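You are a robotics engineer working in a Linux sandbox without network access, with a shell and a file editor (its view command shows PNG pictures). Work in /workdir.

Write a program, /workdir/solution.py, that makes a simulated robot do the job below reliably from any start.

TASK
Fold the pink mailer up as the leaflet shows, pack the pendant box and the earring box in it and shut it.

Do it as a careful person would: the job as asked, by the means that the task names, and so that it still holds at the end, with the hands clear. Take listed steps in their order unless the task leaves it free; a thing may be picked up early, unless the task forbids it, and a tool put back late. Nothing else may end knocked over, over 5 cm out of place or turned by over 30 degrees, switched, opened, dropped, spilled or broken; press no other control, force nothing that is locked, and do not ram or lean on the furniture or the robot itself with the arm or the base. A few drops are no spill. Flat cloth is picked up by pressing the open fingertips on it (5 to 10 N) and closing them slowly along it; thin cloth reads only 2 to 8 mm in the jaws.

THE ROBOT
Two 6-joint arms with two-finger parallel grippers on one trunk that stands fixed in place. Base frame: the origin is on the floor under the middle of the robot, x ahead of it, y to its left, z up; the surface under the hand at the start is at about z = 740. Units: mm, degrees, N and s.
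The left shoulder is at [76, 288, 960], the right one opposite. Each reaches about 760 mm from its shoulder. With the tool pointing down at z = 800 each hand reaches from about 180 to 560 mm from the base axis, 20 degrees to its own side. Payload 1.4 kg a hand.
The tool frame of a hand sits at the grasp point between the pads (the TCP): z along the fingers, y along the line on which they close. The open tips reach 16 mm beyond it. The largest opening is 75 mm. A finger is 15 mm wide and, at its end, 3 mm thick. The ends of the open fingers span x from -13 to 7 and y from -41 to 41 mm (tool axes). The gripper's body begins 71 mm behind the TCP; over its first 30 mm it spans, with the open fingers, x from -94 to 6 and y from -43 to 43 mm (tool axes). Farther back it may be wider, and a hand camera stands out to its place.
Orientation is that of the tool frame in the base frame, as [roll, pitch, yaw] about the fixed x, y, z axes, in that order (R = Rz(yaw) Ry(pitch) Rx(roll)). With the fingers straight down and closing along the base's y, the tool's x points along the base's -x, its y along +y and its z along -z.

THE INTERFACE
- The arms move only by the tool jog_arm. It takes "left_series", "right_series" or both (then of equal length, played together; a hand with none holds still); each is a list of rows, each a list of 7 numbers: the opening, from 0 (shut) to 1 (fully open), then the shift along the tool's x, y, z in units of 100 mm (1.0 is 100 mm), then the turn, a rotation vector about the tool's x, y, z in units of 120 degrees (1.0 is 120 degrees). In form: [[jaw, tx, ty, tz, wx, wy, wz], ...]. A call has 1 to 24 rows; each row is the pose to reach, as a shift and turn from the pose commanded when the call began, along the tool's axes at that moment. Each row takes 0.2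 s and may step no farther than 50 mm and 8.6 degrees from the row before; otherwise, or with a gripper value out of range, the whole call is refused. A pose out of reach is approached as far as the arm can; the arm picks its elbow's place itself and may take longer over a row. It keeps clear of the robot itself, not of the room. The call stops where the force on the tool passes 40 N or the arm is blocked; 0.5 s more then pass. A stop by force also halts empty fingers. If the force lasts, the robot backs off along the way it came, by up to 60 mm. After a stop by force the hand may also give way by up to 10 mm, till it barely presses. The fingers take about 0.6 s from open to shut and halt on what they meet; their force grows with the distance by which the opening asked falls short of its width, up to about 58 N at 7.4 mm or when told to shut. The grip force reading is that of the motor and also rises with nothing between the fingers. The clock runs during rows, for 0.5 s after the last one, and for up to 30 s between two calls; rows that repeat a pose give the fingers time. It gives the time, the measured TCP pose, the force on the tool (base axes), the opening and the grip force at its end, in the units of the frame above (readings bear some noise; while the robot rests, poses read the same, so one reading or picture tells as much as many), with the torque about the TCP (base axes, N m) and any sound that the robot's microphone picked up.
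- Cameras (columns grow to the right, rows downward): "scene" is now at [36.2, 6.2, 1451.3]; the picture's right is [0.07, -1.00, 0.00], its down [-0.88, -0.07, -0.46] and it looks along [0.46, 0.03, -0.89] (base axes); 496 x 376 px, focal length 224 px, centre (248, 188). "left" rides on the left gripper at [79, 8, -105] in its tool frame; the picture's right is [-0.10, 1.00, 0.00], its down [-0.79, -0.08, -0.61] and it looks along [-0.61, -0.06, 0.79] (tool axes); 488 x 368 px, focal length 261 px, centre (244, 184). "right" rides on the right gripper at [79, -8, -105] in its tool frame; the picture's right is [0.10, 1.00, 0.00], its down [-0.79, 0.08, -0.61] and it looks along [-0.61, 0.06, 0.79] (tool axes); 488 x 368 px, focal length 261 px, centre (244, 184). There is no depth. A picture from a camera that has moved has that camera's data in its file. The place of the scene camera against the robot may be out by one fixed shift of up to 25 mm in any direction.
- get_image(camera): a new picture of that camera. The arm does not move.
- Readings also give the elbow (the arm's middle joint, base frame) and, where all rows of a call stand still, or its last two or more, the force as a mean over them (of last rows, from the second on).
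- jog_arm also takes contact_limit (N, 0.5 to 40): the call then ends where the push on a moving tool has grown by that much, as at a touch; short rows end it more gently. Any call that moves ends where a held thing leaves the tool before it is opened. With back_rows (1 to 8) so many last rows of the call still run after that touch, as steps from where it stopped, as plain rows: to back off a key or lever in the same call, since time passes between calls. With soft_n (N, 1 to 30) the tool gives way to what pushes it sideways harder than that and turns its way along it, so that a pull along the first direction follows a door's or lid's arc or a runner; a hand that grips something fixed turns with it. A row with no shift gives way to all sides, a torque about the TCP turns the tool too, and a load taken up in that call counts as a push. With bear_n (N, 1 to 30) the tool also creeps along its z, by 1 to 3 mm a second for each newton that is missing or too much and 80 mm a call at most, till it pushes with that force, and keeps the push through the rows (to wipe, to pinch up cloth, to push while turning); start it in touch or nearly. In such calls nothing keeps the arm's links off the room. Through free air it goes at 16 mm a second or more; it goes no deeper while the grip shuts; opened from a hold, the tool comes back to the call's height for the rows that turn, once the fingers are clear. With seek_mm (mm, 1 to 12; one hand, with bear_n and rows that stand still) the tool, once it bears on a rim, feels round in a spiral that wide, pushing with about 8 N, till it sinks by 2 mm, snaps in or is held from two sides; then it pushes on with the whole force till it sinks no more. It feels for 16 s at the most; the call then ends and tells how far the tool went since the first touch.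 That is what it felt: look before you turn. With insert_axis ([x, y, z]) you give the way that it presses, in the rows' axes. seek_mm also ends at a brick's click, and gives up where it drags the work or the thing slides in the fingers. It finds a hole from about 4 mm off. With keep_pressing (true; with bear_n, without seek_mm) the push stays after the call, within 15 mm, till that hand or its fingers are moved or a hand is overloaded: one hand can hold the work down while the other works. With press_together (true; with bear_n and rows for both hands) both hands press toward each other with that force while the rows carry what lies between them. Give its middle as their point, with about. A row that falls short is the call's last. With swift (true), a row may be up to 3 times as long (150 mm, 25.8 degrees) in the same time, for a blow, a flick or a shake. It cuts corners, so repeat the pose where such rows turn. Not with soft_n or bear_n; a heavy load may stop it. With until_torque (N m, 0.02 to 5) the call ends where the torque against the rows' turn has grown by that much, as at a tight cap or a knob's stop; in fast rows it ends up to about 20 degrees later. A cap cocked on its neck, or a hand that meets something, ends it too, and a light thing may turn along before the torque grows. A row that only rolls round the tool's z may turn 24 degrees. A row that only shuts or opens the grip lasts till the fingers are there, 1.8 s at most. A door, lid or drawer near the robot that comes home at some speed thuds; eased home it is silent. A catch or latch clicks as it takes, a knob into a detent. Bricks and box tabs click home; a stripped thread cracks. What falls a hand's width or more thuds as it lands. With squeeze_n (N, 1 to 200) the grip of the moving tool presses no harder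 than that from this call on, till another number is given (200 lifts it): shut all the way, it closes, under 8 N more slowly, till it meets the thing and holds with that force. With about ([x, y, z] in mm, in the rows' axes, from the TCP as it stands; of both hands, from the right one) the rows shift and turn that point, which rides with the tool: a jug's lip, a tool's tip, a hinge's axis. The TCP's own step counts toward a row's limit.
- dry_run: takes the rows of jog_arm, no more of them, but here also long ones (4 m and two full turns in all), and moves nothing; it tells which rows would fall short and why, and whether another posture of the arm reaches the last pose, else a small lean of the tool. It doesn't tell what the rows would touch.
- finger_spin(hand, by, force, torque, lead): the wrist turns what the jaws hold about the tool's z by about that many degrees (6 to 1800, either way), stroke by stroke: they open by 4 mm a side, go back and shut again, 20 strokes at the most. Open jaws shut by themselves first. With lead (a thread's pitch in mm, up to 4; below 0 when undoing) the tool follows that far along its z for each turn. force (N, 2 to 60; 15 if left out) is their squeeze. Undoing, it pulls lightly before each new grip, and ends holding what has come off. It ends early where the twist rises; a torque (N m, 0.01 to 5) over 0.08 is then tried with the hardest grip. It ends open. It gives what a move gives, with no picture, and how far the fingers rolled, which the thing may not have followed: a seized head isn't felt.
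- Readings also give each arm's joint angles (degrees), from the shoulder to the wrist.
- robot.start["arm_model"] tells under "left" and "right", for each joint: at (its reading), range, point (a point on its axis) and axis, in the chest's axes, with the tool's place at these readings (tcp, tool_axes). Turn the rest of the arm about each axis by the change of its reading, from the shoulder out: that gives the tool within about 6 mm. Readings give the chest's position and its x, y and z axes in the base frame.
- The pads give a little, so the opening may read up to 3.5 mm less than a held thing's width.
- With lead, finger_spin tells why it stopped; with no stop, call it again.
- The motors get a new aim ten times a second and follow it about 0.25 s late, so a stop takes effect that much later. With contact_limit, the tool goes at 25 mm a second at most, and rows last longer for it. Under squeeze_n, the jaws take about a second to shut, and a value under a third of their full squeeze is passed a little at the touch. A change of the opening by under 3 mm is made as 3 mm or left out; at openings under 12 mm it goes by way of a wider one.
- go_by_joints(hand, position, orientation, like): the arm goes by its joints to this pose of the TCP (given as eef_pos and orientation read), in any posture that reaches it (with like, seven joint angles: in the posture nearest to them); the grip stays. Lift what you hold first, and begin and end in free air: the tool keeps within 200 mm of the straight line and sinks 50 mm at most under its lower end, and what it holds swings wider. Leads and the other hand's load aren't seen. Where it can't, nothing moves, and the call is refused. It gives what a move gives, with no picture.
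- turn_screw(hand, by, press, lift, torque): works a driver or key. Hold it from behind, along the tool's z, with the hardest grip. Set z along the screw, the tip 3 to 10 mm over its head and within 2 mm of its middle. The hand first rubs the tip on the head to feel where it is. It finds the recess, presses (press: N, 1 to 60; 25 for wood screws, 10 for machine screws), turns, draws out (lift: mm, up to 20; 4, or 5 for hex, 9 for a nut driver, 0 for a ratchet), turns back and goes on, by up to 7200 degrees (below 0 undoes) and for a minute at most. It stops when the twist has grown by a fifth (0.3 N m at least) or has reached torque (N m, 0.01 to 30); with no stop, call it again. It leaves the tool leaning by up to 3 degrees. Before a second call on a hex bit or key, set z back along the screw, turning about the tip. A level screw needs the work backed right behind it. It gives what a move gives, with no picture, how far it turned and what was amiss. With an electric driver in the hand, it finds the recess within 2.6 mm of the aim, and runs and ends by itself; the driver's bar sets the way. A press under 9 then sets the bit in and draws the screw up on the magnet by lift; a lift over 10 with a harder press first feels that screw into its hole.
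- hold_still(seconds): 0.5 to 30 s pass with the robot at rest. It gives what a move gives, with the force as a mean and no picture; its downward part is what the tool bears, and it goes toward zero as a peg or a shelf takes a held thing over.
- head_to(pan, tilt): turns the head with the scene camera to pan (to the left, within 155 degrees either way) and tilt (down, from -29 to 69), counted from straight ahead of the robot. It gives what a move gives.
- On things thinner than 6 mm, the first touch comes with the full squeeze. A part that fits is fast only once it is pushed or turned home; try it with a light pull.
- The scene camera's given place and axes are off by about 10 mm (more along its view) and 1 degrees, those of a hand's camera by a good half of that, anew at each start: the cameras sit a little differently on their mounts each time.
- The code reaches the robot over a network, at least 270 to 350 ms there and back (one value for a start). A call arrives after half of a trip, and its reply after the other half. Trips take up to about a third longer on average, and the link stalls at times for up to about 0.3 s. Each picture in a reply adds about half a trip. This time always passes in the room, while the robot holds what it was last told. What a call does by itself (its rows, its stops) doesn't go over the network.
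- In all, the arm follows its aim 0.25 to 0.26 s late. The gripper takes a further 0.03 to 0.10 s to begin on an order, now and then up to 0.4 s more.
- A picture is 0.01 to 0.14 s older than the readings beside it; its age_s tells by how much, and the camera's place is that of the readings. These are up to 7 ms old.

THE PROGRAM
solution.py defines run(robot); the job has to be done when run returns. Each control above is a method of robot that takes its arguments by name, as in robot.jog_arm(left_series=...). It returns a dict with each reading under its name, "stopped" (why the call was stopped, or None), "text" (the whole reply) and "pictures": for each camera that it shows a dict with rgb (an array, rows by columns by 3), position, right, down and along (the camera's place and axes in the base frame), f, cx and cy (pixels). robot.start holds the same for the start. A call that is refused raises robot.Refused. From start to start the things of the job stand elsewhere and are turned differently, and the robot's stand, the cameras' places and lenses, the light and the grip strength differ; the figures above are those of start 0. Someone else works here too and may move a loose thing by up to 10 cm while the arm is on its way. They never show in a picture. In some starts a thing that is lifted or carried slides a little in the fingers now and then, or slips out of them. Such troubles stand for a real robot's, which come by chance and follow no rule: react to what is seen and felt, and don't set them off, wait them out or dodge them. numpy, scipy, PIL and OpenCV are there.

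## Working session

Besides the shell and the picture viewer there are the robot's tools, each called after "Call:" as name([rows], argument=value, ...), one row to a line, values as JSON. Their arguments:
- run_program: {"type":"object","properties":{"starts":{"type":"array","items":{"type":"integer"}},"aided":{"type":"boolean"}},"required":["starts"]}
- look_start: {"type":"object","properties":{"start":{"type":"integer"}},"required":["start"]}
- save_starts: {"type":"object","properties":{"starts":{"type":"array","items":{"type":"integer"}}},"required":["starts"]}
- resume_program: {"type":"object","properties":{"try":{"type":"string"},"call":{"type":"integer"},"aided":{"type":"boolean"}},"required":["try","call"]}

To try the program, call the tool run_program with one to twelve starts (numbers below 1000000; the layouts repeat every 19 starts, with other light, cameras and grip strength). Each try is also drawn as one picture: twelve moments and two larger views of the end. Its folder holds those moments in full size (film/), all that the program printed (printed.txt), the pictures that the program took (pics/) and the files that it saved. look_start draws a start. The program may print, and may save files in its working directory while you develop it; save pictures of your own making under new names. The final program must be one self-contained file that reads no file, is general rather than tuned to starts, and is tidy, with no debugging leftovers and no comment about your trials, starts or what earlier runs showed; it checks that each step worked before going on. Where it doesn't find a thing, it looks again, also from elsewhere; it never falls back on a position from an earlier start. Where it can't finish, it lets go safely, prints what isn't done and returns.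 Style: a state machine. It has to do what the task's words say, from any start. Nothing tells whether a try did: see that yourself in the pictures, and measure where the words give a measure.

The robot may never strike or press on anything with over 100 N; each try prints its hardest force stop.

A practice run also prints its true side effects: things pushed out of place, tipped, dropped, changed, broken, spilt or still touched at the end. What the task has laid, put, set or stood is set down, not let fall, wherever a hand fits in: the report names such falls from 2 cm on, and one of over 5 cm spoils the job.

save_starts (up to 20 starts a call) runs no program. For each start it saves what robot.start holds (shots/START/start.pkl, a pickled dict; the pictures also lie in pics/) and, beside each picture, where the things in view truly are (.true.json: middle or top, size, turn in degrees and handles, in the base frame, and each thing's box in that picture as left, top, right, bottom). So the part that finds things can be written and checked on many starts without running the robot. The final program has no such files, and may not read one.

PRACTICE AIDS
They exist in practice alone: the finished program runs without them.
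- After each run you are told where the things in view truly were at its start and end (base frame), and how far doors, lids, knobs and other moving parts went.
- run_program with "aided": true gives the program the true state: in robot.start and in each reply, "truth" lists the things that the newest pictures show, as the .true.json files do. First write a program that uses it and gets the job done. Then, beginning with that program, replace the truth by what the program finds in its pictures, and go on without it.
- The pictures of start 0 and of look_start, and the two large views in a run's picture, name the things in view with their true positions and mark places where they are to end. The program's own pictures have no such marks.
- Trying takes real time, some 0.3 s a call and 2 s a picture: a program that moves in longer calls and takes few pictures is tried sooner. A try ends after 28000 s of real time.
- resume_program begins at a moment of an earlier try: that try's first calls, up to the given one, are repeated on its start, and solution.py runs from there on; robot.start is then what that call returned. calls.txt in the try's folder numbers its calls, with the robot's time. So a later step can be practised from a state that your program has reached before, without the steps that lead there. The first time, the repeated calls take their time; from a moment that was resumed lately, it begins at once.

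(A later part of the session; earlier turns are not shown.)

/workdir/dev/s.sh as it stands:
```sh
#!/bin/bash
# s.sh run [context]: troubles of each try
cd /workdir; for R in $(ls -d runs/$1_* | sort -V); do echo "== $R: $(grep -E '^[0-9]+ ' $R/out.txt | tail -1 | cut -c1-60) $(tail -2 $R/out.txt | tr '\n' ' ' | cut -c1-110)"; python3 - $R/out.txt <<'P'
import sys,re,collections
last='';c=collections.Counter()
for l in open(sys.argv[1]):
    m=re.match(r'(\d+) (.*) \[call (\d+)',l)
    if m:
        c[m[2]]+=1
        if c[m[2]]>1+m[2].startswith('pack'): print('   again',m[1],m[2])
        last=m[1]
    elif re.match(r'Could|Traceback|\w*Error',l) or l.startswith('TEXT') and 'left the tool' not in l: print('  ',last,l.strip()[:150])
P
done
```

Call:
run_program(starts=[62,63,64,65,66,67,68,69,70,71], aided=true)

```text
start 62: the program ran to its end; ended at 1610 s after 662 calls; force stops 0; side effects: none; picture: runs/136_start62/film.png
truly, at the start (base frame, mm): pink mailer middle [367.0, 188.0, 741.0], turned -124.0 degrees; pendant box middle [294.0, -219.0, 757.0], turned 175.0 degrees; pink mailer inside top [370.0, 186.0, 743.0], turned -124.0 degrees; earring box middle [304.0, -114.0, 757.0], turned 175.0 degrees; pink mailer right front ear middle [237.0, 144.0, 741.0], turned to -0.0 degrees (shut 90.0, open 0.0); pink mailer front wall middle [296.0, 235.0, 741.0], turned to 0.0 degrees (shut 90.0, open 0.0); pink mailer right outer wall middle [300.0, 88.0, 741.0], turned to -0.0 degrees (shut 90.0, open 0.0); pink mailer right wall top middle [281.0, 59.0, 741.0], turned to 0.0 degrees (shut 90.0, open 0.0); pink mailer right inner wall middle [262.0, 31.0, 741.0], turned to 0.0 degrees (shut 90.0, open 0.0); pink mailer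 right back ear middle [377.0, 51.0, 741.0], turned to 0.0 degrees (shut 90.0, open 0.0); pink mailer back wall middle [438.0, 140.0, 741.0], turned to -0.0 degrees (shut 90.0, open 0.0); pink mailer left front ear middle [358.0, 325.0, 741.0], turned to -0.0 degrees (shut 90.0, open 0.0); pink mailer left outer wall middle [434.0, 288.0, 741.0], turned to -0.0 degrees (shut 90.0, open 0.0); pink mailer left back ear middle [497.0, 232.0, 741.0], turned to 0.0 degrees (shut 90.0, open 0.0); pink mailer left wall top middle [453.0, 317.0, 741.0], turned to 0.0 degrees (shut 90.0, open 0.0); pink mailer right lid wing middle [453.0, 10.0, 741.0], turned to 0.0 degrees (shut 90.0, open 0.0)
truly, at the end (base frame, mm): pink mailer left wall top middle [404.0, 199.0, 805.0], turned to 81.5 degrees (shut 90.0, open 0.0); pink mailer left outer wall middle [403.0, 203.0, 773.0], turned to 89.6 degrees (shut 90.0, open 0.0); pink mailer left inner wall middle [404.0, 196.0, 775.0], turned to 97.8 degrees (shut 90.0, open 0.0); pink mailer left lid wing middle [407.0, 189.0, 779.0], turned to 95.2 degrees (shut 90.0, open 0.0); order board middle [298.0, -173.0, 744.0], turned 176.0 degrees; pink mailer lid middle [419.0, 116.0, 802.0], turned to 91.3 degrees (shut 90.0, open 0.0); pink mailer front wall middle [365.0, 106.0, 773.0], turned to 89.4 degrees (shut 90.0, open 0.0); pink mailer tuck flap middle [368.0, 107.0, 772.0], turned to 88.3 degrees (shut 90.0, open 0.0); pink mailer back wall middle [471.0, 125.0, 773.0], turned to 91.0 degrees (shut 90.0, open 0.0); pink mailer right wall top middle [433.0, 32.0, 805.0], turned to 87.2 degrees (shut 90.0, open 0.0); pink mailer right inner wall middle [433.0, 35.0, 774.0], turned to 92.9 degrees (shut 90.0, open 0.0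); pink mailer right outer wall middle [434.0, 28.0, 773.0], turned to 89.6 degrees (shut 90.0, open 0.0)
truly, parts that move: pink mailer right front ear turns from 90 (shut) to 0 (open) degrees: -0 at the start, -0 to 165.7 on the way, 89.5 at the end; pink mailer front wall turns from 90 (shut) to 0 (open) degrees: 0 at the start, 0 to 91.3 on the way, 89.4 at the end; pink mailer right outer wall turns from 90 (shut) to 0 (open) degrees: -0 at the start, -0.7 to 90.4 on the way, 89.6 at the end; pink mailer right wall top turns from 90 (shut) to 0 (open) degrees: 0 at the start, -0.6 to 99.1 on the way, 87.2 at the end; pink mailer right inner wall turns from 90 (shut) to 0 (open) degrees: 0 at the start, -0.1 to 112.3 on the way, 92.9 at the end; pink mailer right back ear turns from 90 (shut) to 0 (open) degrees: 0 at the start, -72.4 to 159.4 on the way, 89.5 at the end; pink mailer back wall turns from 90 (shut) to 0 (open) degrees: -0 at the start, -0.1 to 160.8 on the way, 91 at the end; pink mailer left front ear turns from 90 (shut) to 0 (open) degrees: -0 at the start, -1.3 to 168.2 on the way, 89.5 at the end

start 63: the program ran to its end; ended at 1573 s after 644 calls; force stops 0; side effects: none; picture: runs/136_start63/film.png
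truly, at the start (base frame, mm): pink mailer middle [495.0, 218.0, 741.0], turned -101.0 degrees; pendant box middle [577.0, -188.0, 757.0], turned 157.0 degrees; pink mailer inside top [498.0, 217.0, 743.0], turned -101.0 degrees; earring box middle [618.0, -91.0, 757.0], turned 157.0 degrees; pink mailer front wall middle [411.0, 234.0, 741.0], turned to 0.0 degrees (shut 90.0, open 0.0); pink mailer right front ear middle [392.0, 127.0, 741.0], turned to -0.0 degrees (shut 90.0, open 0.0); pink mailer left front ear middle [432.0, 340.0, 741.0], turned to -0.0 degrees (shut 90.0, open 0.0); pink mailer right outer wall middle [472.0, 100.0, 741.0], turned to -0.0 degrees (shut 90.0, open 0.0); pink mailer left outer wall middle [517.0, 336.0, 741.0], turned to -0.0 degrees (shut 90.0, open 0.0); pink mailer right wall top middle [466.0, 66.0, 741.0], turned to 0.0 degrees (shut 90.0, open 0.0); pink mailer left wall top middle [523.0, 370.0, 741.0], turned to 0.0 degrees (shut 90.0, open 0.0); pink mailer right inner wall middle [460.0, 32.0, 741.0], turned to 0.0 degrees (shut 90.0, open 0.0); pink mailer back wall middle [579.0, 202.0, 741.0], turned to -0.0 degrees (shut 90.0, open 0.0); pink mailer left inner wall middle [529.0, 404.0, 741.0], turned to 0.0 degrees (shut 90.0, open 0.0); pink mailer right back ear middle [557.0, 96.0, 741.0], turned to 0.0 degrees (shut 90.0, open 0.0); pink mailer left back ear middle [597.0, 309.0, 741.0], turned to 0.0 degrees (shut 90.0, open 0.0)
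truly, at the end (base frame, mm): pink mailer left wall top middle [440.0, 205.0, 805.0], turned to 82.2 degrees (shut 90.0, open 0.0); pink mailer left outer wall middle [441.0, 208.0, 773.0], turned to 89.6 degrees (shut 90.0, open 0.0); pink mailer left inner wall middle [440.0, 201.0, 774.0], turned to 97.1 degrees (shut 90.0, open 0.0); pink mailer left lid wing middle [441.0, 194.0, 779.0], turned to 96.4 degrees (shut 90.0, open 0.0); pink mailer front wall middle [378.0, 125.0, 773.0], turned to 89.3 degrees (shut 90.0, open 0.0); pink mailer tuck flap middle [381.0, 125.0, 772.0], turned to 88.1 degrees (shut 90.0, open 0.0); pink mailer lid middle [432.0, 120.0, 802.0], turned to 91.4 degrees (shut 90.0, open 0.0); pink mailer back wall middle [485.0, 115.0, 773.0], turned to 91.0 degrees (shut 90.0, open 0.0); pink mailer right wall top middle [424.0, 35.0, 805.0], turned to 88.4 degrees (shut 90.0, open 0.0); pink mailer right inner wall middle [424.0, 39.0, 774.0], turned to 91.6 degrees (shut 90.0, open 0.0); pink mailer right outer wall middle [423.0, 32.0, 773.0], turned to 89.6 degrees (shut 90.0, open 0.0); order board middle [597.0, -142.0, 744.0], turned 157.0 degrees
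truly, parts that move: pink mailer front wall turns from 90 (shut) to 0 (open) degrees: 0 at the start, -0.3 to 89.8 on the way, 89.3 at the end; pink mailer right front ear turns from 90 (shut) to 0 (open) degrees: -0 at the start, -0 to 162.4 on the way, 89.5 at the end; pink mailer left front ear turns from 90 (shut) to 0 (open) degrees: -0 at the start, -1.5 to 165.2 on the way, 89.5 at the end; pink mailer right outer wall turns from 90 (shut) to 0 (open) degrees: -0 at the start, -0.1 to 90.4 on the way, 89.6 at the end; pink mailer left outer wall turns from 90 (shut) to 0 (open) degrees: -0 at the start, -0 to 90.4 on the way, 89.6 at the end; pink mailer right wall top turns from 90 (shut) to 0 (open) degrees: 0 at the start, -0.6 to 98.4 on the way, 88.4 at the end; pink mailer left wall top turns from 90 (shut) to 0 (open) degrees: 0 at the start, 0 to 99.1 on the way, 82.2 at the end; pink mailer right inner wall turns from 90 (shut) to 0 (open) degrees: 0 at the start, 0 to 111.1 on the way, 91.6 at the end

start 64: the program ran to its end; ended at 1583 s after 644 calls; force stops 0; side effects: none; picture: runs/136_start64/film.png
truly, at the start (base frame, mm): pink mailer middle [290.0, 56.0, 741.0], turned -68.0 degrees; pendant box middle [389.0, -315.0, 757.0], turned -173.0 degrees; pink mailer inside top [293.0, 57.0, 743.0], turned -68.0 degrees; earring box middle [376.0, -210.0, 757.0], turned -173.0 degrees; order board middle [383.0, -265.0, 744.0], turned -173.0 degrees; pink mailer front wall middle [211.0, 24.0, 741.0], turned to 0.0 degrees (shut 90.0, open 0.0); pink mailer back wall middle [369.0, 88.0, 741.0], turned to -0.0 degrees (shut 90.0, open 0.0); pink mailer right outer wall middle [335.0, -55.0, 741.0], turned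 to -0.0 degrees (shut 90.0, open 0.0); pink mailer left outer wall middle [245.0, 167.0, 741.0], turned to -0.0 degrees (shut 90.0, open 0.0); pink mailer right front ear middle [252.0, -76.0, 741.0], turned to -0.0 degrees (shut 90.0, open 0.0); pink mailer left front ear middle [171.0, 125.0, 741.0], turned to -0.0 degrees (shut 90.0, open 0.0); pink mailer right back ear middle [408.0, -14.0, 741.0], turned to 0.0 degrees (shut 90.0, open 0.0); pink mailer left back ear middle [327.0, 188.0, 741.0], turned to 0.0 degrees (shut 90.0, open 0.0); pink mailer right wall top middle [348.0, -88.0, 741.0], turned to 0.0 degrees (shut 90.0, open 0.0); pink mailer left wall top middle [232.0, 199.0, 741.0], turned to 0.0 degrees (shut 90.0, open 0.0); pink mailer right inner wall middle [360.0, -120.0, 741.0], turned to 0.0 degrees (shut 90.0, open 0.0)
truly, at the end (base frame, mm): order board middle [383.0, -265.0, 744.0], turned -173.0 degrees; pink mailer left wall top middle [433.0, 192.0, 805.0], turned to 82.7 degrees (shut 90.0, open 0.0); pink mailer left outer wall middle [432.0, 195.0, 773.0], turned to 89.6 degrees (shut 90.0, open 0.0); pink mailer left inner wall middle [433.0, 188.0, 774.0], turned to 96.6 degrees (shut 90.0, open 0.0); pink mailer left lid wing middle [434.0, 182.0, 779.0], turned to 95.3 degrees (shut 90.0, open 0.0); pink mailer lid middle [434.0, 107.0, 802.0], turned to 91.3 degrees (shut 90.0, open 0.0); pink mailer front wall middle [379.0, 106.0, 773.0], turned to 89.4 degrees (shut 90.0, open 0.0); pink mailer tuck flap middle [382.0, 106.0, 772.0], turned to 88.3 degrees (shut 90.0, open 0.0); pink mailer back wall middle [487.0, 108.0, 773.0], turned to 91.0 degrees (shut 90.0, open 0.0); pink mailer right wall top middle [435.0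, 22.0, 805.0], turned to 88.6 degrees (shut 90.0, open 0.0); pink mailer right inner wall middle [435.0, 25.0, 774.0], turned to 90.8 degrees (shut 90.0, open 0.0); pink mailer right outer wall middle [435.0, 18.0, 773.0], turned to 89.6 degrees (shut 90.0, open 0.0)
truly, parts that move: pink mailer front wall turns from 90 (shut) to 0 (open) degrees: 0 at the start, 0 to 89.8 on the way, 89.4 at the end; pink mailer back wall turns from 90 (shut) to 0 (open) degrees: -0 at the start, -0.1 to 159.3 on the way, 91 at the end; pink mailer right outer wall turns from 90 (shut) to 0 (open) degrees: -0 at the start, -0.7 to 90.4 on the way, 89.6 at the end; pink mailer left outer wall turns from 90 (shut) to 0 (open) degrees: -0 at the start, -0 to 90.4 on the way, 89.6 at the end; pink mailer right front ear turns from 90 (shut) to 0 (open) degrees: -0 at the start, -0 to 165.1 on the way, 89.5 at the end; pink mailer left front ear turns from 90 (shut) to 0 (open) degrees: -0 at the start, -1.5 to 164.8 on the way, 89.5 at the end; pink mailer right back ear turns from 90 (shut) to 0 (open) degrees: 0 at the start, -66.2 to 163.4 on the way, 89.5 at the end; pink mailer left back ear turns from 90 (shut) to 0 (open) degrees: 0 at the start, -66.2 to 170.1 on the way, 89.5 at the end

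start 65: the program ran to its end; ended at 1503 s after 601 calls; force stops 0; side effects: none; picture: runs/136_start65/film.png
truly, at the start (base frame, mm): pink mailer middle [382.0, 155.0, 741.0], turned -53.0 degrees; pendant box middle [494.0, -193.0, 757.0], turned -119.0 degrees; pink mailer inside top [385.0, 158.0, 743.0], turned -53.0 degrees; earring box middle [403.0, -142.0, 757.0], turned -119.0 degrees; pink mailer left outer wall middle [310.0, 251.0, 741.0], turned to -0.0 degrees (shut 90.0, open 0.0); pink mailer front wall middle [314.0, 104.0, 741.0], turned to 0.0 degrees (shut 90.0, open 0.0); pink mailer left front ear middle [249.0, 192.0, 741.0], turned to -0.0 degrees (shut 90.0, open 0.0); pink mailer left wall top middle [289.0, 279.0, 741.0], turned to 0.0 degrees (shut 90.0, open 0.0); pink mailer back wall middle [450.0, 207.0, 741.0], turned to -0.0 degrees (shut 90.0, open 0.0); pink mailer left back ear middle [384.0, 293.0, 741.0], turned to 0.0 degrees (shut 90.0, open 0.0); pink mailer left inner wall middle [268.0, 306.0, 741.0], turned to 0.0 degrees (shut 90.0, open 0.0); pink mailer right outer wall middle [454.0, 59.0, 741.0], turned to -0.0 degrees (shut 90.0, open 0.0); pink mailer right front ear middle [380.0, 18.0, 741.0], turned to -0.0 degrees (shut 90.0, open 0.0); pink mailer left lid wing middle [458.0, 337.0, 741.0], turned to 0.0 degrees (shut 90.0, open 0.0); pink mailer lid middle [517.0, 257.0, 741.0], turned to -0.0 degrees (shut 90.0, open 0.0); pink mailer right back ear middle [514.0, 119.0, 741.0], turned to 0.0 degrees (shut 90.0, open 0.0)
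truly, at the end (base frame, mm): pink mailer left wall top middle [428.0, 203.0, 805.0], turned to 82.9 degrees (shut 90.0, open 0.0); pink mailer left outer wall middle [428.0, 207.0, 773.0], turned to 89.6 degrees (shut 90.0, open 0.0); pink mailer left inner wall middle [428.0, 200.0, 774.0], turned to 96.4 degrees (shut 90.0, open 0.0); pink mailer left lid wing middle [429.0, 194.0, 779.0], turned to 93.8 degrees (shut 90.0, open 0.0); pink mailer lid middle [429.0, 118.0, 802.0], turned to 91.4 degrees (shut 90.0, open 0.0); order board middle [450.0, -169.0, 744.0], turned -119.0 degrees; pink mailer front wall middle [374.0, 118.0, 773.0], turned to 89.4 degrees (shut 90.0, open 0.0); pink mailer tuck flap middle [377.0, 118.0, 772.0], turned to 88.2 degrees (shut 90.0, open 0.0); pink mailer back wall middle [482.0, 118.0, 773.0], turned to 91.0 degrees (shut 90.0, open 0.0); pink mailer right wall top middle [429.0, 33.0, 805.0], turned to 88.4 degrees (shut 90.0, open 0.0); pink mailer right inner wall middle [429.0, 36.0, 774.0], turned to 91.9 degrees (shut 90.0, open 0.0); pink mailer right outer wall middle [429.0, 30.0, 773.0], turned to 89.6 degrees (shut 90.0, open 0.0)
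truly, parts that move: pink mailer left outer wall turns from 90 (shut) to 0 (open) degrees: -0 at the start, -0 to 90.4 on the way, 89.6 at the end; pink mailer front wall turns from 90 (shut) to 0 (open) degrees: 0 at the start, 0 to 89.8 on the way, 89.4 at the end; pink mailer left front ear turns from 90 (shut) to 0 (open) degrees: -0 at the start, -1.5 to 169.3 on the way, 89.5 at the end; pink mailer left wall top turns from 90 (shut) to 0 (open) degrees: 0 at the start, 0 to 99.2 on the way, 82.9 at the end; pink mailer back wall turns from 90 (shut) to 0 (open) degrees: -0 at the start, -0.1 to 162.5 on the way, 91 at the end; pink mailer left back ear turns from 90 (shut) to 0 (open) degrees: 0 at the start, -78.2 to 167.1 on the way, 89.5 at the end; pink mailer left inner wall turns from 90 (shut) to 0 (open) degrees: 0 at the start, 0 to 110 on the way, 96.4 at the end; pink mailer right outer wall turns from 90 (shut) to 0 (open) degrees: -0 at the start, -0.7 to 90.4 on the way, 89.6 at the end

start 66: the program ran to its end; ended at 1527 s after 632 calls; force stops 0; side effects: none; picture: runs/136_start66/film.png
truly, at the start (base frame, mm): pink mailer middle [338.0, 101.0, 741.0], turned -72.0 degrees; pendant box middle [439.0, -204.0, 757.0], turned 41.0 degrees; pink mailer inside top [342.0, 102.0, 743.0], turned -72.0 degrees; earring box middle [508.0, -283.0, 757.0], turned 41.0 degrees; pink mailer front wall middle [257.0, 74.0, 741.0], turned to 0.0 degrees (shut 90.0, open 0.0); order board middle [472.0, -241.0, 744.0], turned 41.0 degrees; pink mailer back wall middle [419.0, 128.0, 741.0], turned to -0.0 degrees (shut 90.0, open 0.0); pink mailer left outer wall middle [300.0, 215.0, 741.0], turned to -0.0 degrees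 (shut 90.0, open 0.0); pink mailer left front ear middle [224.0, 178.0, 741.0], turned to -0.0 degrees (shut 90.0, open 0.0); pink mailer right outer wall middle [376.0, -13.0, 741.0], turned to -0.0 degrees (shut 90.0, open 0.0); pink mailer right front ear middle [292.0, -29.0, 741.0], turned to -0.0 degrees (shut 90.0, open 0.0); pink mailer right inner wall middle [397.0, -79.0, 741.0], turned to 0.0 degrees (shut 90.0, open 0.0); pink mailer left back ear middle [384.0, 231.0, 741.0], turned to 0.0 degrees (shut 90.0, open 0.0); pink mailer left wall top middle [290.0, 248.0, 741.0], turned to 0.0 degrees (shut 90.0, open 0.0); pink mailer right back ear middle [452.0, 24.0, 741.0], turned to 0.0 degrees (shut 90.0, open 0.0); pink mailer right wall top middle [387.0, -46.0, 741.0], turned to 0.0 degrees (shut 90.0, open 0.0)
truly, at the end (base frame, mm): pink mailer left wall top middle [430.0, 206.0, 805.0], turned to 84.0 degrees (shut 90.0, open 0.0); pink mailer left outer wall middle [429.0, 210.0, 773.0], turned to 89.6 degrees (shut 90.0, open 0.0); pink mailer left inner wall middle [430.0, 203.0, 774.0], turned to 95.3 degrees (shut 90.0, open 0.0); pink mailer left lid wing middle [431.0, 199.0, 779.0], turned to 89.1 degrees (shut 90.0, open 0.0); order board middle [472.0, -241.0, 744.0], turned 41.0 degrees; pink mailer lid middle [432.0, 121.0, 802.0], turned to 91.4 degrees (shut 90.0, open 0.0); pink mailer front wall middle [377.0, 120.0, 773.0], turned to 89.4 degrees (shut 90.0, open 0.0); pink mailer tuck flap middle [380.0, 120.0, 772.0], turned to 88.2 degrees (shut 90.0, open 0.0); pink mailer back wall middle [485.0, 122.0, 773.0], turned to 91.0 degrees (shut 90.0, open 0.0); pink mailer right wall top middle [433.0, 36.0, 805.0], turned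 to 88.9 degrees (shut 90.0, open 0.0); pink mailer right inner wall middle [433.0, 40.0, 774.0], turned to 90.4 degrees (shut 90.0, open 0.0)
truly, parts that move: pink mailer front wall turns from 90 (shut) to 0 (open) degrees: 0 at the start, 0 to 89.8 on the way, 89.4 at the end; pink mailer back wall turns from 90 (shut) to 0 (open) degrees: -0 at the start, -0.1 to 162.5 on the way, 91 at the end; pink mailer left outer wall turns from 90 (shut) to 0 (open) degrees: -0 at the start, -0 to 90.4 on the way, 89.6 at the end; pink mailer left front ear turns from 90 (shut) to 0 (open) degrees: -0 at the start, -1.5 to 166.4 on the way, 89.5 at the end; pink mailer right outer wall turns from 90 (shut) to 0 (open) degrees: -0 at the start, -0.7 to 90.4 on the way, 89.6 at the end; pink mailer right front ear turns from 90 (shut) to 0 (open) degrees: -0 at the start, -0 to 163.2 on the way, 89.5 at the end; pink mailer right inner wall turns from 90 (shut) to 0 (open) degrees: 0 at the start, -0.1 to 111.4 on the way, 90.4 at the end; pink mailer left back ear turns from 90 (shut) to 0 (open) degrees: 0 at the start, -78.4 to 170.9 on the way, 89.5 at the end

start 67: the program ran to its end; ended at 1500 s after 614 calls; force stops 0; side effects: none; picture: runs/136_start67/film.png
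truly, at the start (base frame, mm): pink mailer middle [434.0, 232.0, 741.0], turned -92.0 degrees; pendant box middle [509.0, -93.0, 757.0], turned -23.0 degrees; pink mailer inside top [438.0, 232.0, 743.0], turned -92.0 degrees; earring box middle [468.0, -189.0, 757.0], turned -23.0 degrees; pink mailer front wall middle [349.0, 234.0, 741.0], turned to 0.0 degrees (shut 90.0, open 0.0); pink mailer right front ear middle [347.0, 126.0, 741.0], turned to -0.0 degrees (shut 90.0, open 0.0); pink mailer right outer wall middle [430.0, 112.0, 741.0], turned to -0.0 degrees (shut 90.0, open 0.0); pink mailer right wall top middle [429.0, 77.0, 741.0], turned to 0.0 degrees (shut 90.0, open 0.0); pink mailer left front ear middle [354.0, 343.0, 741.0], turned to -0.0 degrees (shut 90.0, open 0.0); pink mailer right inner wall middle [428.0, 43.0, 741.0], turned to 0.0 degrees (shut 90.0, open 0.0); pink mailer back wall middle [520.0, 229.0, 741.0], turned to -0.0 degrees (shut 90.0, open 0.0); pink mailer right back ear middle [515.0, 120.0, 741.0], turned to 0.0 degrees (shut 90.0, open 0.0); pink mailer left outer wall middle [438.0, 352.0, 741.0], turned to -0.0 degrees (shut 90.0, open 0.0); pink mailer left wall top middle [439.0, 386.0, 741.0], turned to 0.0 degrees (shut 90.0, open 0.0); pink mailer left back ear middle [522.0, 338.0, 741.0], turned to 0.0 degrees (shut 90.0, open 0.0); pink mailer left inner wall middle [440.0, 421.0, 741.0], turned to 0.0 degrees (shut 90.0, open 0.0)
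truly, at the end (base frame, mm): pink mailer left wall top middle [425.0, 208.0, 805.0], turned to 83.0 degrees (shut 90.0, open 0.0); pink mailer left outer wall middle [425.0, 211.0, 773.0], turned to 89.6 degrees (shut 90.0, open 0.0); pink mailer left inner wall middle [425.0, 204.0, 774.0], turned to 96.3 degrees (shut 90.0, open 0.0); pink mailer left lid wing middle [427.0, 198.0, 779.0], turned to 95.8 degrees (shut 90.0, open 0.0); pink mailer lid middle [426.0, 123.0, 802.0], turned to 91.4 degrees (shut 90.0, open 0.0); pink mailer front wall middle [372.0, 122.0, 773.0], turned to 89.3 degrees (shut 90.0, open 0.0); pink mailer tuck flap middle [375.0, 122.0, 772.0], turned to 88.2 degrees (shut 90.0, open 0.0); pink mailer back wall middle [479.0, 123.0, 773.0], turned to 91.0 degrees (shut 90.0, open 0.0); order board middle [489.0, -139.0, 744.0], turned -23.0 degrees; pink mailer right wall top middle [427.0, 38.0, 805.0], turned to 84.9 degrees (shut 90.0, open 0.0); pink mailer right inner wall middle [427.0, 42.0, 774.0], turned to 94.5 degrees (shut 90.0, open 0.0); pink mailer right outer wall middle [427.0, 34.0, 773.0], turned to 89.6 degrees (shut 90.0, open 0.0)
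truly, parts that move: pink mailer front wall turns from 90 (shut) to 0 (open) degrees: 0 at the start, 0 to 89.8 on the way, 89.3 at the end; pink mailer right front ear turns from 90 (shut) to 0 (open) degrees: -0 at the start, -0 to 166.4 on the way, 89.5 at the end; pink mailer right outer wall turns from 90 (shut) to 0 (open) degrees: -0 at the start, -0.8 to 90.4 on the way, 89.6 at the end; pink mailer right wall top turns from 90 (shut) to 0 (open) degrees: 0 at the start, -0.6 to 98.9 on the way, 84.9 at the end; pink mailer left front ear turns from 90 (shut) to 0 (open) degrees: -0 at the start, -1.5 to 165.1 on the way, 89.5 at the end; pink mailer right inner wall turns from 90 (shut) to 0 (open) degrees: 0 at the start, 0 to 109.2 on the way, 94.5 at the end; pink mailer back wall turns from 90 (shut) to 0 (open) degrees: -0 at the start, -0.1 to 162.5 on the way, 91 at the end; pink mailer right back ear turns from 90 (shut) to 0 (open) degrees: 0 at the start, -78.2 to 157.6 on the way, 89.5 at the end

start 68: the program ran to its end; ended at 1475 s after 600 calls; force stops 0; side effects: none; picture: runs/136_start68/film.png
truly, at the start (base frame, mm): pink mailer middle [300.0, 146.0, 741.0], turned -86.0 degrees; pendant box middle [386.0, -268.0, 757.0], turned 70.0 degrees; pink mailer inside top [304.0, 146.0, 743.0], turned -86.0 degrees; earring box middle [485.0, -304.0, 757.0], turned 70.0 degrees; pink mailer front wall middle [215.0, 139.0, 741.0], turned to 0.0 degrees (shut 90.0, open 0.0); pink mailer back wall middle [386.0, 153.0, 741.0], turned to -0.0 degrees (shut 90.0, open 0.0); pink mailer right outer wall middle [310.0, 26.0, 741.0], turned to -0.0 degrees (shut 90.0, open 0.0); pink mailer right front ear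 middle [225.0, 31.0, 741.0], turned to -0.0 degrees (shut 90.0, open 0.0); pink mailer right back ear middle [393.0, 44.0, 741.0], turned to 0.0 degrees (shut 90.0, open 0.0); pink mailer right wall top middle [312.0, -8.0, 741.0], turned to 0.0 degrees (shut 90.0, open 0.0); pink mailer left outer wall middle [291.0, 266.0, 741.0], turned to -0.0 degrees (shut 90.0, open 0.0); pink mailer left front ear middle [208.0, 248.0, 741.0], turned to -0.0 degrees (shut 90.0, open 0.0); pink mailer left back ear middle [376.0, 261.0, 741.0], turned to 0.0 degrees (shut 90.0, open 0.0); pink mailer right inner wall middle [315.0, -43.0, 741.0], turned to 0.0 degrees (shut 90.0, open 0.0); pink mailer lid middle [469.0, 159.0, 741.0], turned to -0.0 degrees (shut 90.0, open 0.0); pink mailer left wall top middle [288.0, 300.0, 741.0], turned to 0.0 degrees (shut 90.0, open 0.0)
truly, at the end (base frame, mm): order board middle [433.0, -286.0, 744.0], turned 70.0 degrees; pink mailer left wall top middle [403.0, 209.0, 805.0], turned to 82.8 degrees (shut 90.0, open 0.0); pink mailer left outer wall middle [402.0, 212.0, 773.0], turned to 89.6 degrees (shut 90.0, open 0.0); pink mailer left inner wall middle [403.0, 205.0, 774.0], turned to 96.5 degrees (shut 90.0, open 0.0); pink mailer left lid wing middle [404.0, 198.0, 779.0], turned to 95.7 degrees (shut 90.0, open 0.0); pink mailer lid middle [408.0, 124.0, 802.0], turned to 91.3 degrees (shut 90.0, open 0.0); pink mailer front wall middle [353.0, 121.0, 773.0], turned to 89.4 degrees (shut 90.0, open 0.0); pink mailer tuck flap middle [356.0, 121.0, 772.0], turned to 88.3 degrees (shut 90.0, open 0.0); pink mailer back wall middle [461.0, 127.0, 773.0], turned to 91.0 degrees (shut 90.0, open 0.0); pink mailer right wall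 top middle [412.0, 39.0, 805.0], turned to 88.7 degrees (shut 90.0, open 0.0); pink mailer right inner wall middle [412.0, 42.0, 774.0], turned to 91.3 degrees (shut 90.0, open 0.0); pink mailer right outer wall middle [412.0, 35.0, 773.0], turned to 89.6 degrees (shut 90.0, open 0.0)
truly, parts that move: pink mailer front wall turns from 90 (shut) to 0 (open) degrees: 0 at the start, 0 to 89.8 on the way, 89.4 at the end; pink mailer back wall turns from 90 (shut) to 0 (open) degrees: -0 at the start, -0.1 to 162.6 on the way, 91 at the end; pink mailer right outer wall turns from 90 (shut) to 0 (open) degrees: -0 at the start, -0.7 to 90.4 on the way, 89.6 at the end; pink mailer right front ear turns from 90 (shut) to 0 (open) degrees: -0 at the start, -0 to 162.9 on the way, 89.5 at the end; pink mailer right back ear turns from 90 (shut) to 0 (open) degrees: 0 at the start, -78.6 to 156.8 on the way, 89.5 at the end; pink mailer right wall top turns from 90 (shut) to 0 (open) degrees: 0 at the start, -0.7 to 98.8 on the way, 88.7 at the end; pink mailer left outer wall turns from 90 (shut) to 0 (open) degrees: -0 at the start, -0 to 90.4 on the way, 89.6 at the end; pink mailer left front ear turns from 90 (shut) to 0 (open) degrees: -0 at the start, -1.5 to 167.1 on the way, 89.5 at the end

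start 69: the program ran to its end; ended at 1580 s after 650 calls; force stops 0; side effects: none; picture: runs/136_start69/film.png
truly, at the start (base frame, mm): pink mailer middle [290.0, 248.0, 741.0], turned -66.0 degrees; pendant box middle [371.0, -163.0, 757.0], turned -172.0 degrees; pink mailer inside top [293.0, 249.0, 743.0], turned -66.0 degrees; earring box middle [357.0, -59.0, 757.0], turned -172.0 degrees; pink mailer left back ear middle [323.0, 381.0, 741.0], turned to 0.0 degrees (shut 90.0, open 0.0); pink mailer back wall middle [368.0, 282.0, 741.0], turned to -0.0 degrees (shut 90.0, open 0.0); pink mailer left outer wall middle [242.0, 358.0, 741.0], turned to -0.0 degrees (shut 90.0, open 0.0); pink mailer left lid wing middle [405.0, 407.0, 741.0], turned to 0.0 degrees (shut 90.0, open 0.0); pink mailer left wall top middle [228.0, 390.0, 741.0], turned to 0.0 degrees (shut 90.0, open 0.0); pink mailer lid middle [445.0, 316.0, 741.0], turned to -0.0 degrees (shut 90.0, open 0.0); pink mailer left inner wall middle [214.0, 421.0, 741.0], turned to 0.0 degrees (shut 90.0, open 0.0); pink mailer front wall middle [212.0, 214.0, 741.0], turned to 0.0 degrees (shut 90.0, open 0.0); pink mailer right back ear middle [410.0, 182.0, 741.0], turned to 0.0 degrees (shut 90.0, open 0.0); pink mailer tuck flap middle [518.0, 348.0, 741.0], turned to -0.0 degrees (shut 90.0, open 0.0); pink mailer right lid wing middle [485.0, 224.0, 741.0], turned to 0.0 degrees (shut 90.0, open 0.0); pink mailer right outer wall middle [338.0, 138.0, 741.0], turned to -0.0 degrees (shut 90.0, open 0.0)
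truly, at the end (base frame, mm): pink mailer left wall top middle [431.0, 197.0, 805.0], turned to 82.3 degrees (shut 90.0, open 0.0); pink mailer left outer wall middle [431.0, 200.0, 773.0], turned to 89.6 degrees (shut 90.0, open 0.0); pink mailer left inner wall middle [431.0, 193.0, 774.0], turned to 97.0 degrees (shut 90.0, open 0.0); pink mailer left lid wing middle [432.0, 186.0, 779.0], turned to 96.0 degrees (shut 90.0, open 0.0); pink mailer lid middle [430.0, 112.0, 802.0], turned to 91.3 degrees (shut 90.0, open 0.0); pink mailer front wall middle [375.0, 113.0, 773.0], turned to 89.3 degrees (shut 90.0, open 0.0); pink mailer tuck flap middle [378.0, 113.0, 772.0], turned to 88.3 degrees (shut 90.0, open 0.0); order board middle [364.0, -114.0, 744.0], turned -172.0 degrees; pink mailer back wall middle [483.0, 110.0, 773.0], turned to 91.0 degrees (shut 90.0, open 0.0); pink mailer right wall top middle [428.0, 26.0, 805.0], turned to 88.7 degrees (shut 90.0, open 0.0); mailer leaflet middle [740.0, 322.0, 873.0], turned -100.0 degrees; pink mailer right inner wall middle [428.0, 30.0, 774.0], turned to 91.2 degrees (shut 90.0, open 0.0); pink mailer right outer wall middle [428.0, 23.0, 773.0], turned to 89.6 degrees (shut 90.0, open 0.0)
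truly, parts that move: pink mailer left back ear turns from 90 (shut) to 0 (open) degrees: 0 at the start, -72.3 to 172 on the way, 89.5 at the end; pink mailer back wall turns from 90 (shut) to 0 (open) degrees: -0 at the start, -0.1 to 160.8 on the way, 91 at the end; pink mailer left outer wall turns from 90 (shut) to 0 (open) degrees: -0 at the start, -0 to 90.4 on the way, 89.6 at the end; pink mailer left lid wing turns from 90 (shut) to 0 (open) degrees: 0 at the start, -22.4 to 172 on the way, 96 at the end; pink mailer left wall top turns from 90 (shut) to 0 (open) degrees: 0 at the start, 0 to 99.2 on the way, 82.3 at the end; pink mailer lid turns from 90 (shut) to 0 (open) degrees: -0 at the start, -14.5 to 91.5 on the way, 91.3 at the end; pink mailer left inner wall turns from 90 (shut) to 0 (open) degrees: 0 at the start, -0.1 to 110.4 on the way, 97 at the end; pink mailer front wall turns from 90 (shut) to 0 (open) degrees: 0 at the start, 0 to 89.8 on the way, 89.3 at the end

start 70: the program ran to its end; ended at 1488 s after 612 calls; force stops 0; side effects: none; picture: runs/136_start70/film.png
truly, at the start (base frame, mm): pink mailer middle [338.0, 166.0, 741.0], turned -113.0 degrees; pendant box middle [403.0, -161.0, 757.0], turned 126.0 degrees; pink mailer inside top [342.0, 164.0, 743.0], turned -113.0 degrees; earring box middle [487.0, -99.0, 757.0], turned 126.0 degrees; pink mailer front wall middle [260.0, 200.0, 741.0], turned to 0.0 degrees (shut 90.0, open 0.0); pink mailer right front ear middle [218.0, 100.0, 741.0], turned to -0.0 degrees (shut 90.0, open 0.0); pink mailer right outer wall middle [291.0, 56.0, 741.0], turned to -0.0 degrees (shut 90.0, open 0.0); pink mailer left front ear middle [304.0,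 299.0, 741.0], turned to -0.0 degrees (shut 90.0, open 0.0); pink mailer back wall middle [417.0, 132.0, 741.0], turned to -0.0 degrees (shut 90.0, open 0.0); pink mailer right wall top middle [277.0, 24.0, 741.0], turned to 0.0 degrees (shut 90.0, open 0.0); pink mailer left outer wall middle [386.0, 276.0, 741.0], turned to -0.0 degrees (shut 90.0, open 0.0); pink mailer right back ear middle [372.0, 33.0, 741.0], turned to 0.0 degrees (shut 90.0, open 0.0); pink mailer right inner wall middle [263.0, -8.0, 741.0], turned to 0.0 degrees (shut 90.0, open 0.0); pink mailer left wall top middle [400.0, 308.0, 741.0], turned to 0.0 degrees (shut 90.0, open 0.0); pink mailer left back ear middle [459.0, 232.0, 741.0], turned to 0.0 degrees (shut 90.0, open 0.0); pink mailer left inner wall middle [414.0, 339.0, 741.0], turned to 0.0 degrees (shut 90.0, open 0.0)
truly, at the end (base frame, mm): pink mailer left wall top middle [412.0, 211.0, 805.0], turned to 83.0 degrees (shut 90.0, open 0.0); pink mailer left outer wall middle [412.0, 214.0, 773.0], turned to 89.6 degrees (shut 90.0, open 0.0); pink mailer left inner wall middle [412.0, 207.0, 774.0], turned to 96.3 degrees (shut 90.0, open 0.0); pink mailer left lid wing middle [414.0, 200.0, 779.0], turned to 95.6 degrees (shut 90.0, open 0.0); pink mailer lid middle [416.0, 126.0, 802.0], turned to 91.4 degrees (shut 90.0, open 0.0); pink mailer front wall middle [362.0, 123.0, 773.0], turned to 89.3 degrees (shut 90.0, open 0.0); pink mailer tuck flap middle [365.0, 123.0, 772.0], turned to 88.2 degrees (shut 90.0, open 0.0); order board middle [443.0, -131.0, 744.0], turned 126.0 degrees; pink mailer back wall middle [469.0, 128.0, 773.0], turned to 91.0 degrees (shut 90.0, open 0.0); pink mailer right wall top middle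 [420.0, 41.0, 805.0], turned to 85.7 degrees (shut 90.0, open 0.0); pink mailer right inner wall middle [420.0, 44.0, 774.0], turned to 93.6 degrees (shut 90.0, open 0.0); pink mailer right outer wall middle [420.0, 37.0, 773.0], turned to 89.6 degrees (shut 90.0, open 0.0)
truly, parts that move: pink mailer front wall turns from 90 (shut) to 0 (open) degrees: 0 at the start, 0 to 89.8 on the way, 89.3 at the end; pink mailer right front ear turns from 90 (shut) to 0 (open) degrees: -0 at the start, -0 to 164.5 on the way, 89.5 at the end; pink mailer right outer wall turns from 90 (shut) to 0 (open) degrees: -0 at the start, -0.7 to 90.4 on the way, 89.6 at the end; pink mailer left front ear turns from 90 (shut) to 0 (open) degrees: -0 at the start, -1.5 to 167 on the way, 89.5 at the end; pink mailer back wall turns from 90 (shut) to 0 (open) degrees: -0 at the start, -0.1 to 162.7 on the way, 91 at the end; pink mailer right wall top turns from 90 (shut) to 0 (open) degrees: 0 at the start, -0.6 to 98.9 on the way, 85.7 at the end; pink mailer left outer wall turns from 90 (shut) to 0 (open) degrees: -0 at the start, -0 to 90.4 on the way, 89.6 at the end; pink mailer right back ear turns from 90 (shut) to 0 (open) degrees: 0 at the start, -78.7 to 160.2 on the way, 89.5 at the end

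start 71: the program ran to its end; ended at 1464 s after 596 calls; force stops 0; side effects: none; picture: runs/136_start71/film.png
truly, at the start (base frame, mm): pink mailer middle [287.0, 137.0, 741.0], turned -75.0 degrees; pendant box middle [486.0, -256.0, 757.0], turned -97.0 degrees; pink mailer inside top [291.0, 138.0, 743.0], turned -75.0 degrees; earring box middle [382.0, -243.0, 757.0], turned -97.0 degrees; pink mailer back wall middle [370.0, 160.0, 741.0], turned to -0.0 degrees (shut 90.0, open 0.0); pink mailer front wall middle [205.0, 115.0, 741.0], turned to 0.0 degrees (shut 90.0, open 0.0); order board middle [437.0, -250.0, 744.0], turned -97.0 degrees; pink mailer right outer wall middle [318.0, 22.0, 741.0], turned to -0.0 degrees (shut 90.0, open 0.0); pink mailer right back ear middle [396.0, 54.0, 741.0], turned to 0.0 degrees (shut 90.0, open 0.0); pink mailer right inner wall middle [336.0, -45.0, 741.0], turned to 0.0 degrees (shut 90.0, open 0.0); pink mailer left outer wall middle [256.0, 253.0, 741.0], turned to -0.0 degrees (shut 90.0, open 0.0); pink mailer left back ear middle [340.0, 264.0, 741.0], turned to 0.0 degrees (shut 90.0, open 0.0); pink mailer right front ear middle [234.0, 11.0, 741.0], turned to -0.0 degrees (shut 90.0, open 0.0); pink mailer right wall top middle [327.0, -12.0, 741.0], turned to 0.0 degrees (shut 90.0, open 0.0); pink mailer lid middle [451.0, 182.0, 741.0], turned to -0.0 degrees (shut 90.0, open 0.0); pink mailer left front ear middle [177.0, 221.0, 741.0], turned to -0.0 degrees (shut 90.0, open 0.0)
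truly, at the end (base frame, mm): pink mailer left wall top middle [429.0, 196.0, 805.0], turned to 83.5 degrees (shut 90.0, open 0.0); order board middle [437.0, -250.0, 744.0], turned -97.0 degrees; pink mailer left outer wall middle [429.0, 199.0, 773.0], turned to 89.6 degrees (shut 90.0, open 0.0); pink mailer left lid wing middle [430.0, 186.0, 779.0], turned to 94.7 degrees (shut 90.0, open 0.0); pink mailer lid middle [430.0, 111.0, 802.0], turned to 91.3 degrees (shut 90.0, open 0.0); pink mailer front wall middle [375.0, 110.0, 773.0], turned to 89.3 degrees (shut 90.0, open 0.0); pink mailer back wall middle [483.0, 111.0, 773.0], turned to 91.0 degrees (shut 90.0, open 0.0); pink mailer right wall top middle [430.0, 25.0, 805.0], turned to 84.3 degrees (shut 90.0, open 0.0); pink mailer right inner wall middle [430.0, 29.0, 774.0], turned to 95.0 degrees (shut 90.0, open 0.0)
truly, parts that move: pink mailer back wall turns from 90 (shut) to 0 (open) degrees: -0 at the start, -0.1 to 162.5 on the way, 91 at the end; pink mailer front wall turns from 90 (shut) to 0 (open) degrees: 0 at the start, 0 to 89.8 on the way, 89.3 at the end; pink mailer right outer wall turns from 90 (shut) to 0 (open) degrees: -0 at the start, -0.9 to 90.4 on the way, 89.6 at the end; pink mailer right back ear turns from 90 (shut) to 0 (open) degrees: 0 at the start, -78.5 to 157.2 on the way, 89.5 at the end; pink mailer right inner wall turns from 90 (shut) to 0 (open) degrees: 0 at the start, 0 to 111.6 on the way, 95 at the end; pink mailer left outer wall turns from 90 (shut) to 0 (open) degrees: -0 at the start, -0 to 90.4 on the way, 89.6 at the end; pink mailer left back ear turns from 90 (shut) to 0 (open) degrees: 0 at the start, -78.5 to 170.4 on the way, 89.5 at the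 end; pink mailer right front ear turns from 90 (shut) to 0 (open) degrees: -0 at the start, -0 to 166.5 on the way, 89.5 at the end
```

```bash
cd /workdir && dev/s.sh 136 | cut -c1-190; for r in runs/136_*; do grep "^look" $r/out.txt | tail -2 | cut -c1-110 | tr '\n' '|'; grep "^box" $r/out.txt | grep "752\." | sed 's/.*true/true/' | cut -c1-70 | tr '\n' '|'; echo; done
```

```text
== runs/136_start62: 42 stand clear [call 661 t 1605 cpu 122] The mailer is folded, packed and shut. END cpu 122 wall 1021 calls 662 
   2 Could not see how the mailer stands: the mailer does not look as expected.
   again 3 move the mailer to work on the back wall
   again 37 fold the left lid wing
== runs/136_start63: 40 stand clear [call 643 t 1567 cpu 107] The mailer is folded, packed and shut. END cpu 107 wall 1002 calls 644 
   again 8 hook the right front ear
== runs/136_start64: 40 stand clear [call 643 t 1579 cpu 131] The mailer is folded, packed and shut. END cpu 130 wall 1032 calls 644 
   14 Could not see how the mailer stands: the right hand finds no free way.
== runs/136_start65: 39 stand clear [call 600 t 1499 cpu 107] The mailer is folded, packed and shut. END cpu 106 wall 936 calls 601 
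   again 3 move the mailer to work on the back wall
== runs/136_start66: 41 stand clear [call 631 t 1521 cpu 107] The mailer is folded, packed and shut. END cpu 107 wall 972 calls 632 
   again 34 hold the left wall
   again 35 fold the tuck flap
   again 36 hold the right rim
== runs/136_start67: 40 stand clear [call 613 t 1495 cpu 108] The mailer is folded, packed and shut. END cpu 107 wall 953 calls 614 
   24 TEXT 423 ["right hand out of reach, approached as far as the arm can: row 1 (row 1: the arm can't take that pose from this posture; short by 0.0 mm an
   again 26 put the pendant box in
   again 27 pack the pendant box
== runs/136_start68: 38 stand clear [call 599 t 1470 cpu 102] The mailer is folded, packed and shut. END cpu 102 wall 925 calls 600 
   again 7 hook the right front ear
== runs/136_start69: 41 stand clear [call 649 t 1576 cpu 112] The mailer is folded, packed and shut. END cpu 111 wall 1000 calls 650 
   again 8 hook the right front ear
== runs/136_start70: 39 stand clear [call 611 t 1483 cpu 107] The mailer is folded, packed and shut. END cpu 106 wall 925 calls 612 
== runs/136_start71: 38 stand clear [call 595 t 1459 cpu 106] The mailer is folded, packed and shut. END cpu 106 wall 925 calls 596 
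look 0.000/26 0.000/27 at [404. 119. 11.] off [0.1 1.1 0.6] L=88(91) tf=88 lw=95 rw=102(95)|look 0.000/28 0.000/26 at [404. 119. 11.] off [-0. 1. 0.3] L=85(91) tf=88 lw=95 rw=102(95)|true [430.5 139.5 752. ] 90.0 0 local [7.2 23.9 12. ]|true [426.5 75.5 752. ] 91.0 0 local [11.1 -32. 12. ]|
look 0.000/31 0.000/31 at [427. 120. -5.] off [0.1 1.6 0. ] L=82(92) tf=91 lw=104(96) rw=101(96)|look 0.003/26 0.000/27 at [428. 122. -6.] off [1.8 3. -0.8] L=88(91) tf=92(88) lw=104(96) rw=101(96)|true [424.5 140.8 752. ] 91.0 0 local [6.5 24. 12. ]|true [425.5 74.8 752. ] 91.0 0 local [11.4 -33.9 12. ]|
look 0.000/27 0.000/22 at [421. 114. 2.] off [0.6 5.1 0.1] L=83(91) tf=89 lw=98 rw=101(96)|look 0.000/28 0.000/25 at [419. 113. 2.] off [-1.6 4. 0.4] L=86(91) tf=90 lw=98 rw=101(96)|true [428.7 135.8 752. ] -91.0 0 local [2.4 24.3 12. ]|true [428.7 69.8 752. ] 90.0 0 local [13.9 -31.2 12. ]|
look 0.000/31 0.000/31 at [419. 117. 0.] off [-1.4 -0.1 -0.2] L=81(91) tf=91(88) lw=97(94) rw=99(95)|look 0.000/28 0.000/26 at [419. 118. -0.] off [-1. 0.8 -0.5] L=86(91) tf=95(88) lw=97(94) rw=99(95)|true [420.6 143.2 752. ] -90.0 0 local [0.3 25.7 12. ]|true [420.6 78.2 752. ] -87.0 0 local [ 5. -29.6 12. ]|
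look 0.000/31 0.000/31 at [425. 122. 1.] off [-0.3 0.7 -0.1] L=82(91) tf=91(88) lw=97(89) rw=98(95)|look 0.000/28 0.000/27 at [423. 123. 1.] off [-2.4 1.2 0.3] L=85(91) tf=91(88) lw=97(89) rw=98(95)|true [423.4 141.6 752. ] 90.0 0 local [0.1 26.2 12. ]|true [420.4 75.6 752. ] 92.0 0 local [ 3.3 -29.3 12. ]|
look 0.000/31 0.000/31 at [418. 121. -0.] off [0.3 1.5 0.2] L=83(91) tf=91(88) lw=97 rw=99(96)|look 0.000/27 0.000/27 at [414. 120. 0.] off [-3.7 1. 0.3] L=85(91) tf=91(88) lw=97 rw=99(96)|true [430.1 139.7 752. ] -87.0 0 local [16.9 20.8 12. ]|true [430.1 139.7 752. ] -87.0 0 local [24.5 22.2 12. ]|true [420.1 146.7 752. ] -91.0 0 local [2.5 23.7 12. ]|true [425.1 82.7 752. ] 1.0 0 local [10.6 -33.2 12. ]|
look 0.000/31 0.000/31 at [417. 113. 3.] off [0.3 -1.4 0.2] L=83(91) tf=91(88) lw=96 rw=102(95)|look 0.000/27 0.000/27 at [414. 116. 2.] off [-2.3 0.3 0.3] L=85(91) tf=91 lw=96 rw=102(95)|true [425.9 141.7 752. ] 92.0 0 local [5. 23.5 12. ]|true [425.9 79.7 752. ] 93.0 0 local [ 9.8 -29.4 12. ]|
look 0.000/31 0.000/30 at [422. 112. -0.] off [2.6 3.9 -0.1] L=84(91) tf=90 lw=100 rw=97|look 0.000/28 0.000/26 at [421. 111. 0.] off [1.5 2.8 0.2] L=86(91) tf=90 lw=100 rw=97|true [425.9 136.5 752. ] 88.0 0 local [8.1 25.2 12. ]|true [430.9 70.5 752. ] 90.0 0 local [16.1 -29.4 12. ]|
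look 0.000/29 0.000/29 at [417. 115. 1.] off [-1.3 -2.2 0.2] L=87(91) tf=87 lw=96 rw=101(95)|look 0.000/28 0.000/27 at [414. 115. 1.] off [-3.7 -2.2 0.1] L=85(91) tf=91(88) lw=96 rw=101(95)|true [428. 144.7 752. ] 92.0 0 local [7. 24.1 12. ]|true [426. 79.7 752. ] 93.0 0 local [ 7.1 -29.6 12. ]|
look 0.000/26 0.000/28 at [417. 112. 1.] off [0.2 3.1 0.3] L=89(91) tf=88 lw=97 rw=98(95)|look 0.000/28 0.000/26 at [416. 112. 1.] off [-0.9 2.9 0.1] L=85(91) tf=91(88) lw=97 rw=98(95)|true [423.9 138.6 752. ] -89.0 0 local [4.1 25.2 12. ]|true [424.9 73.6 752. ] 179.0 0 local [12.2 -31.8 12. ]|
```

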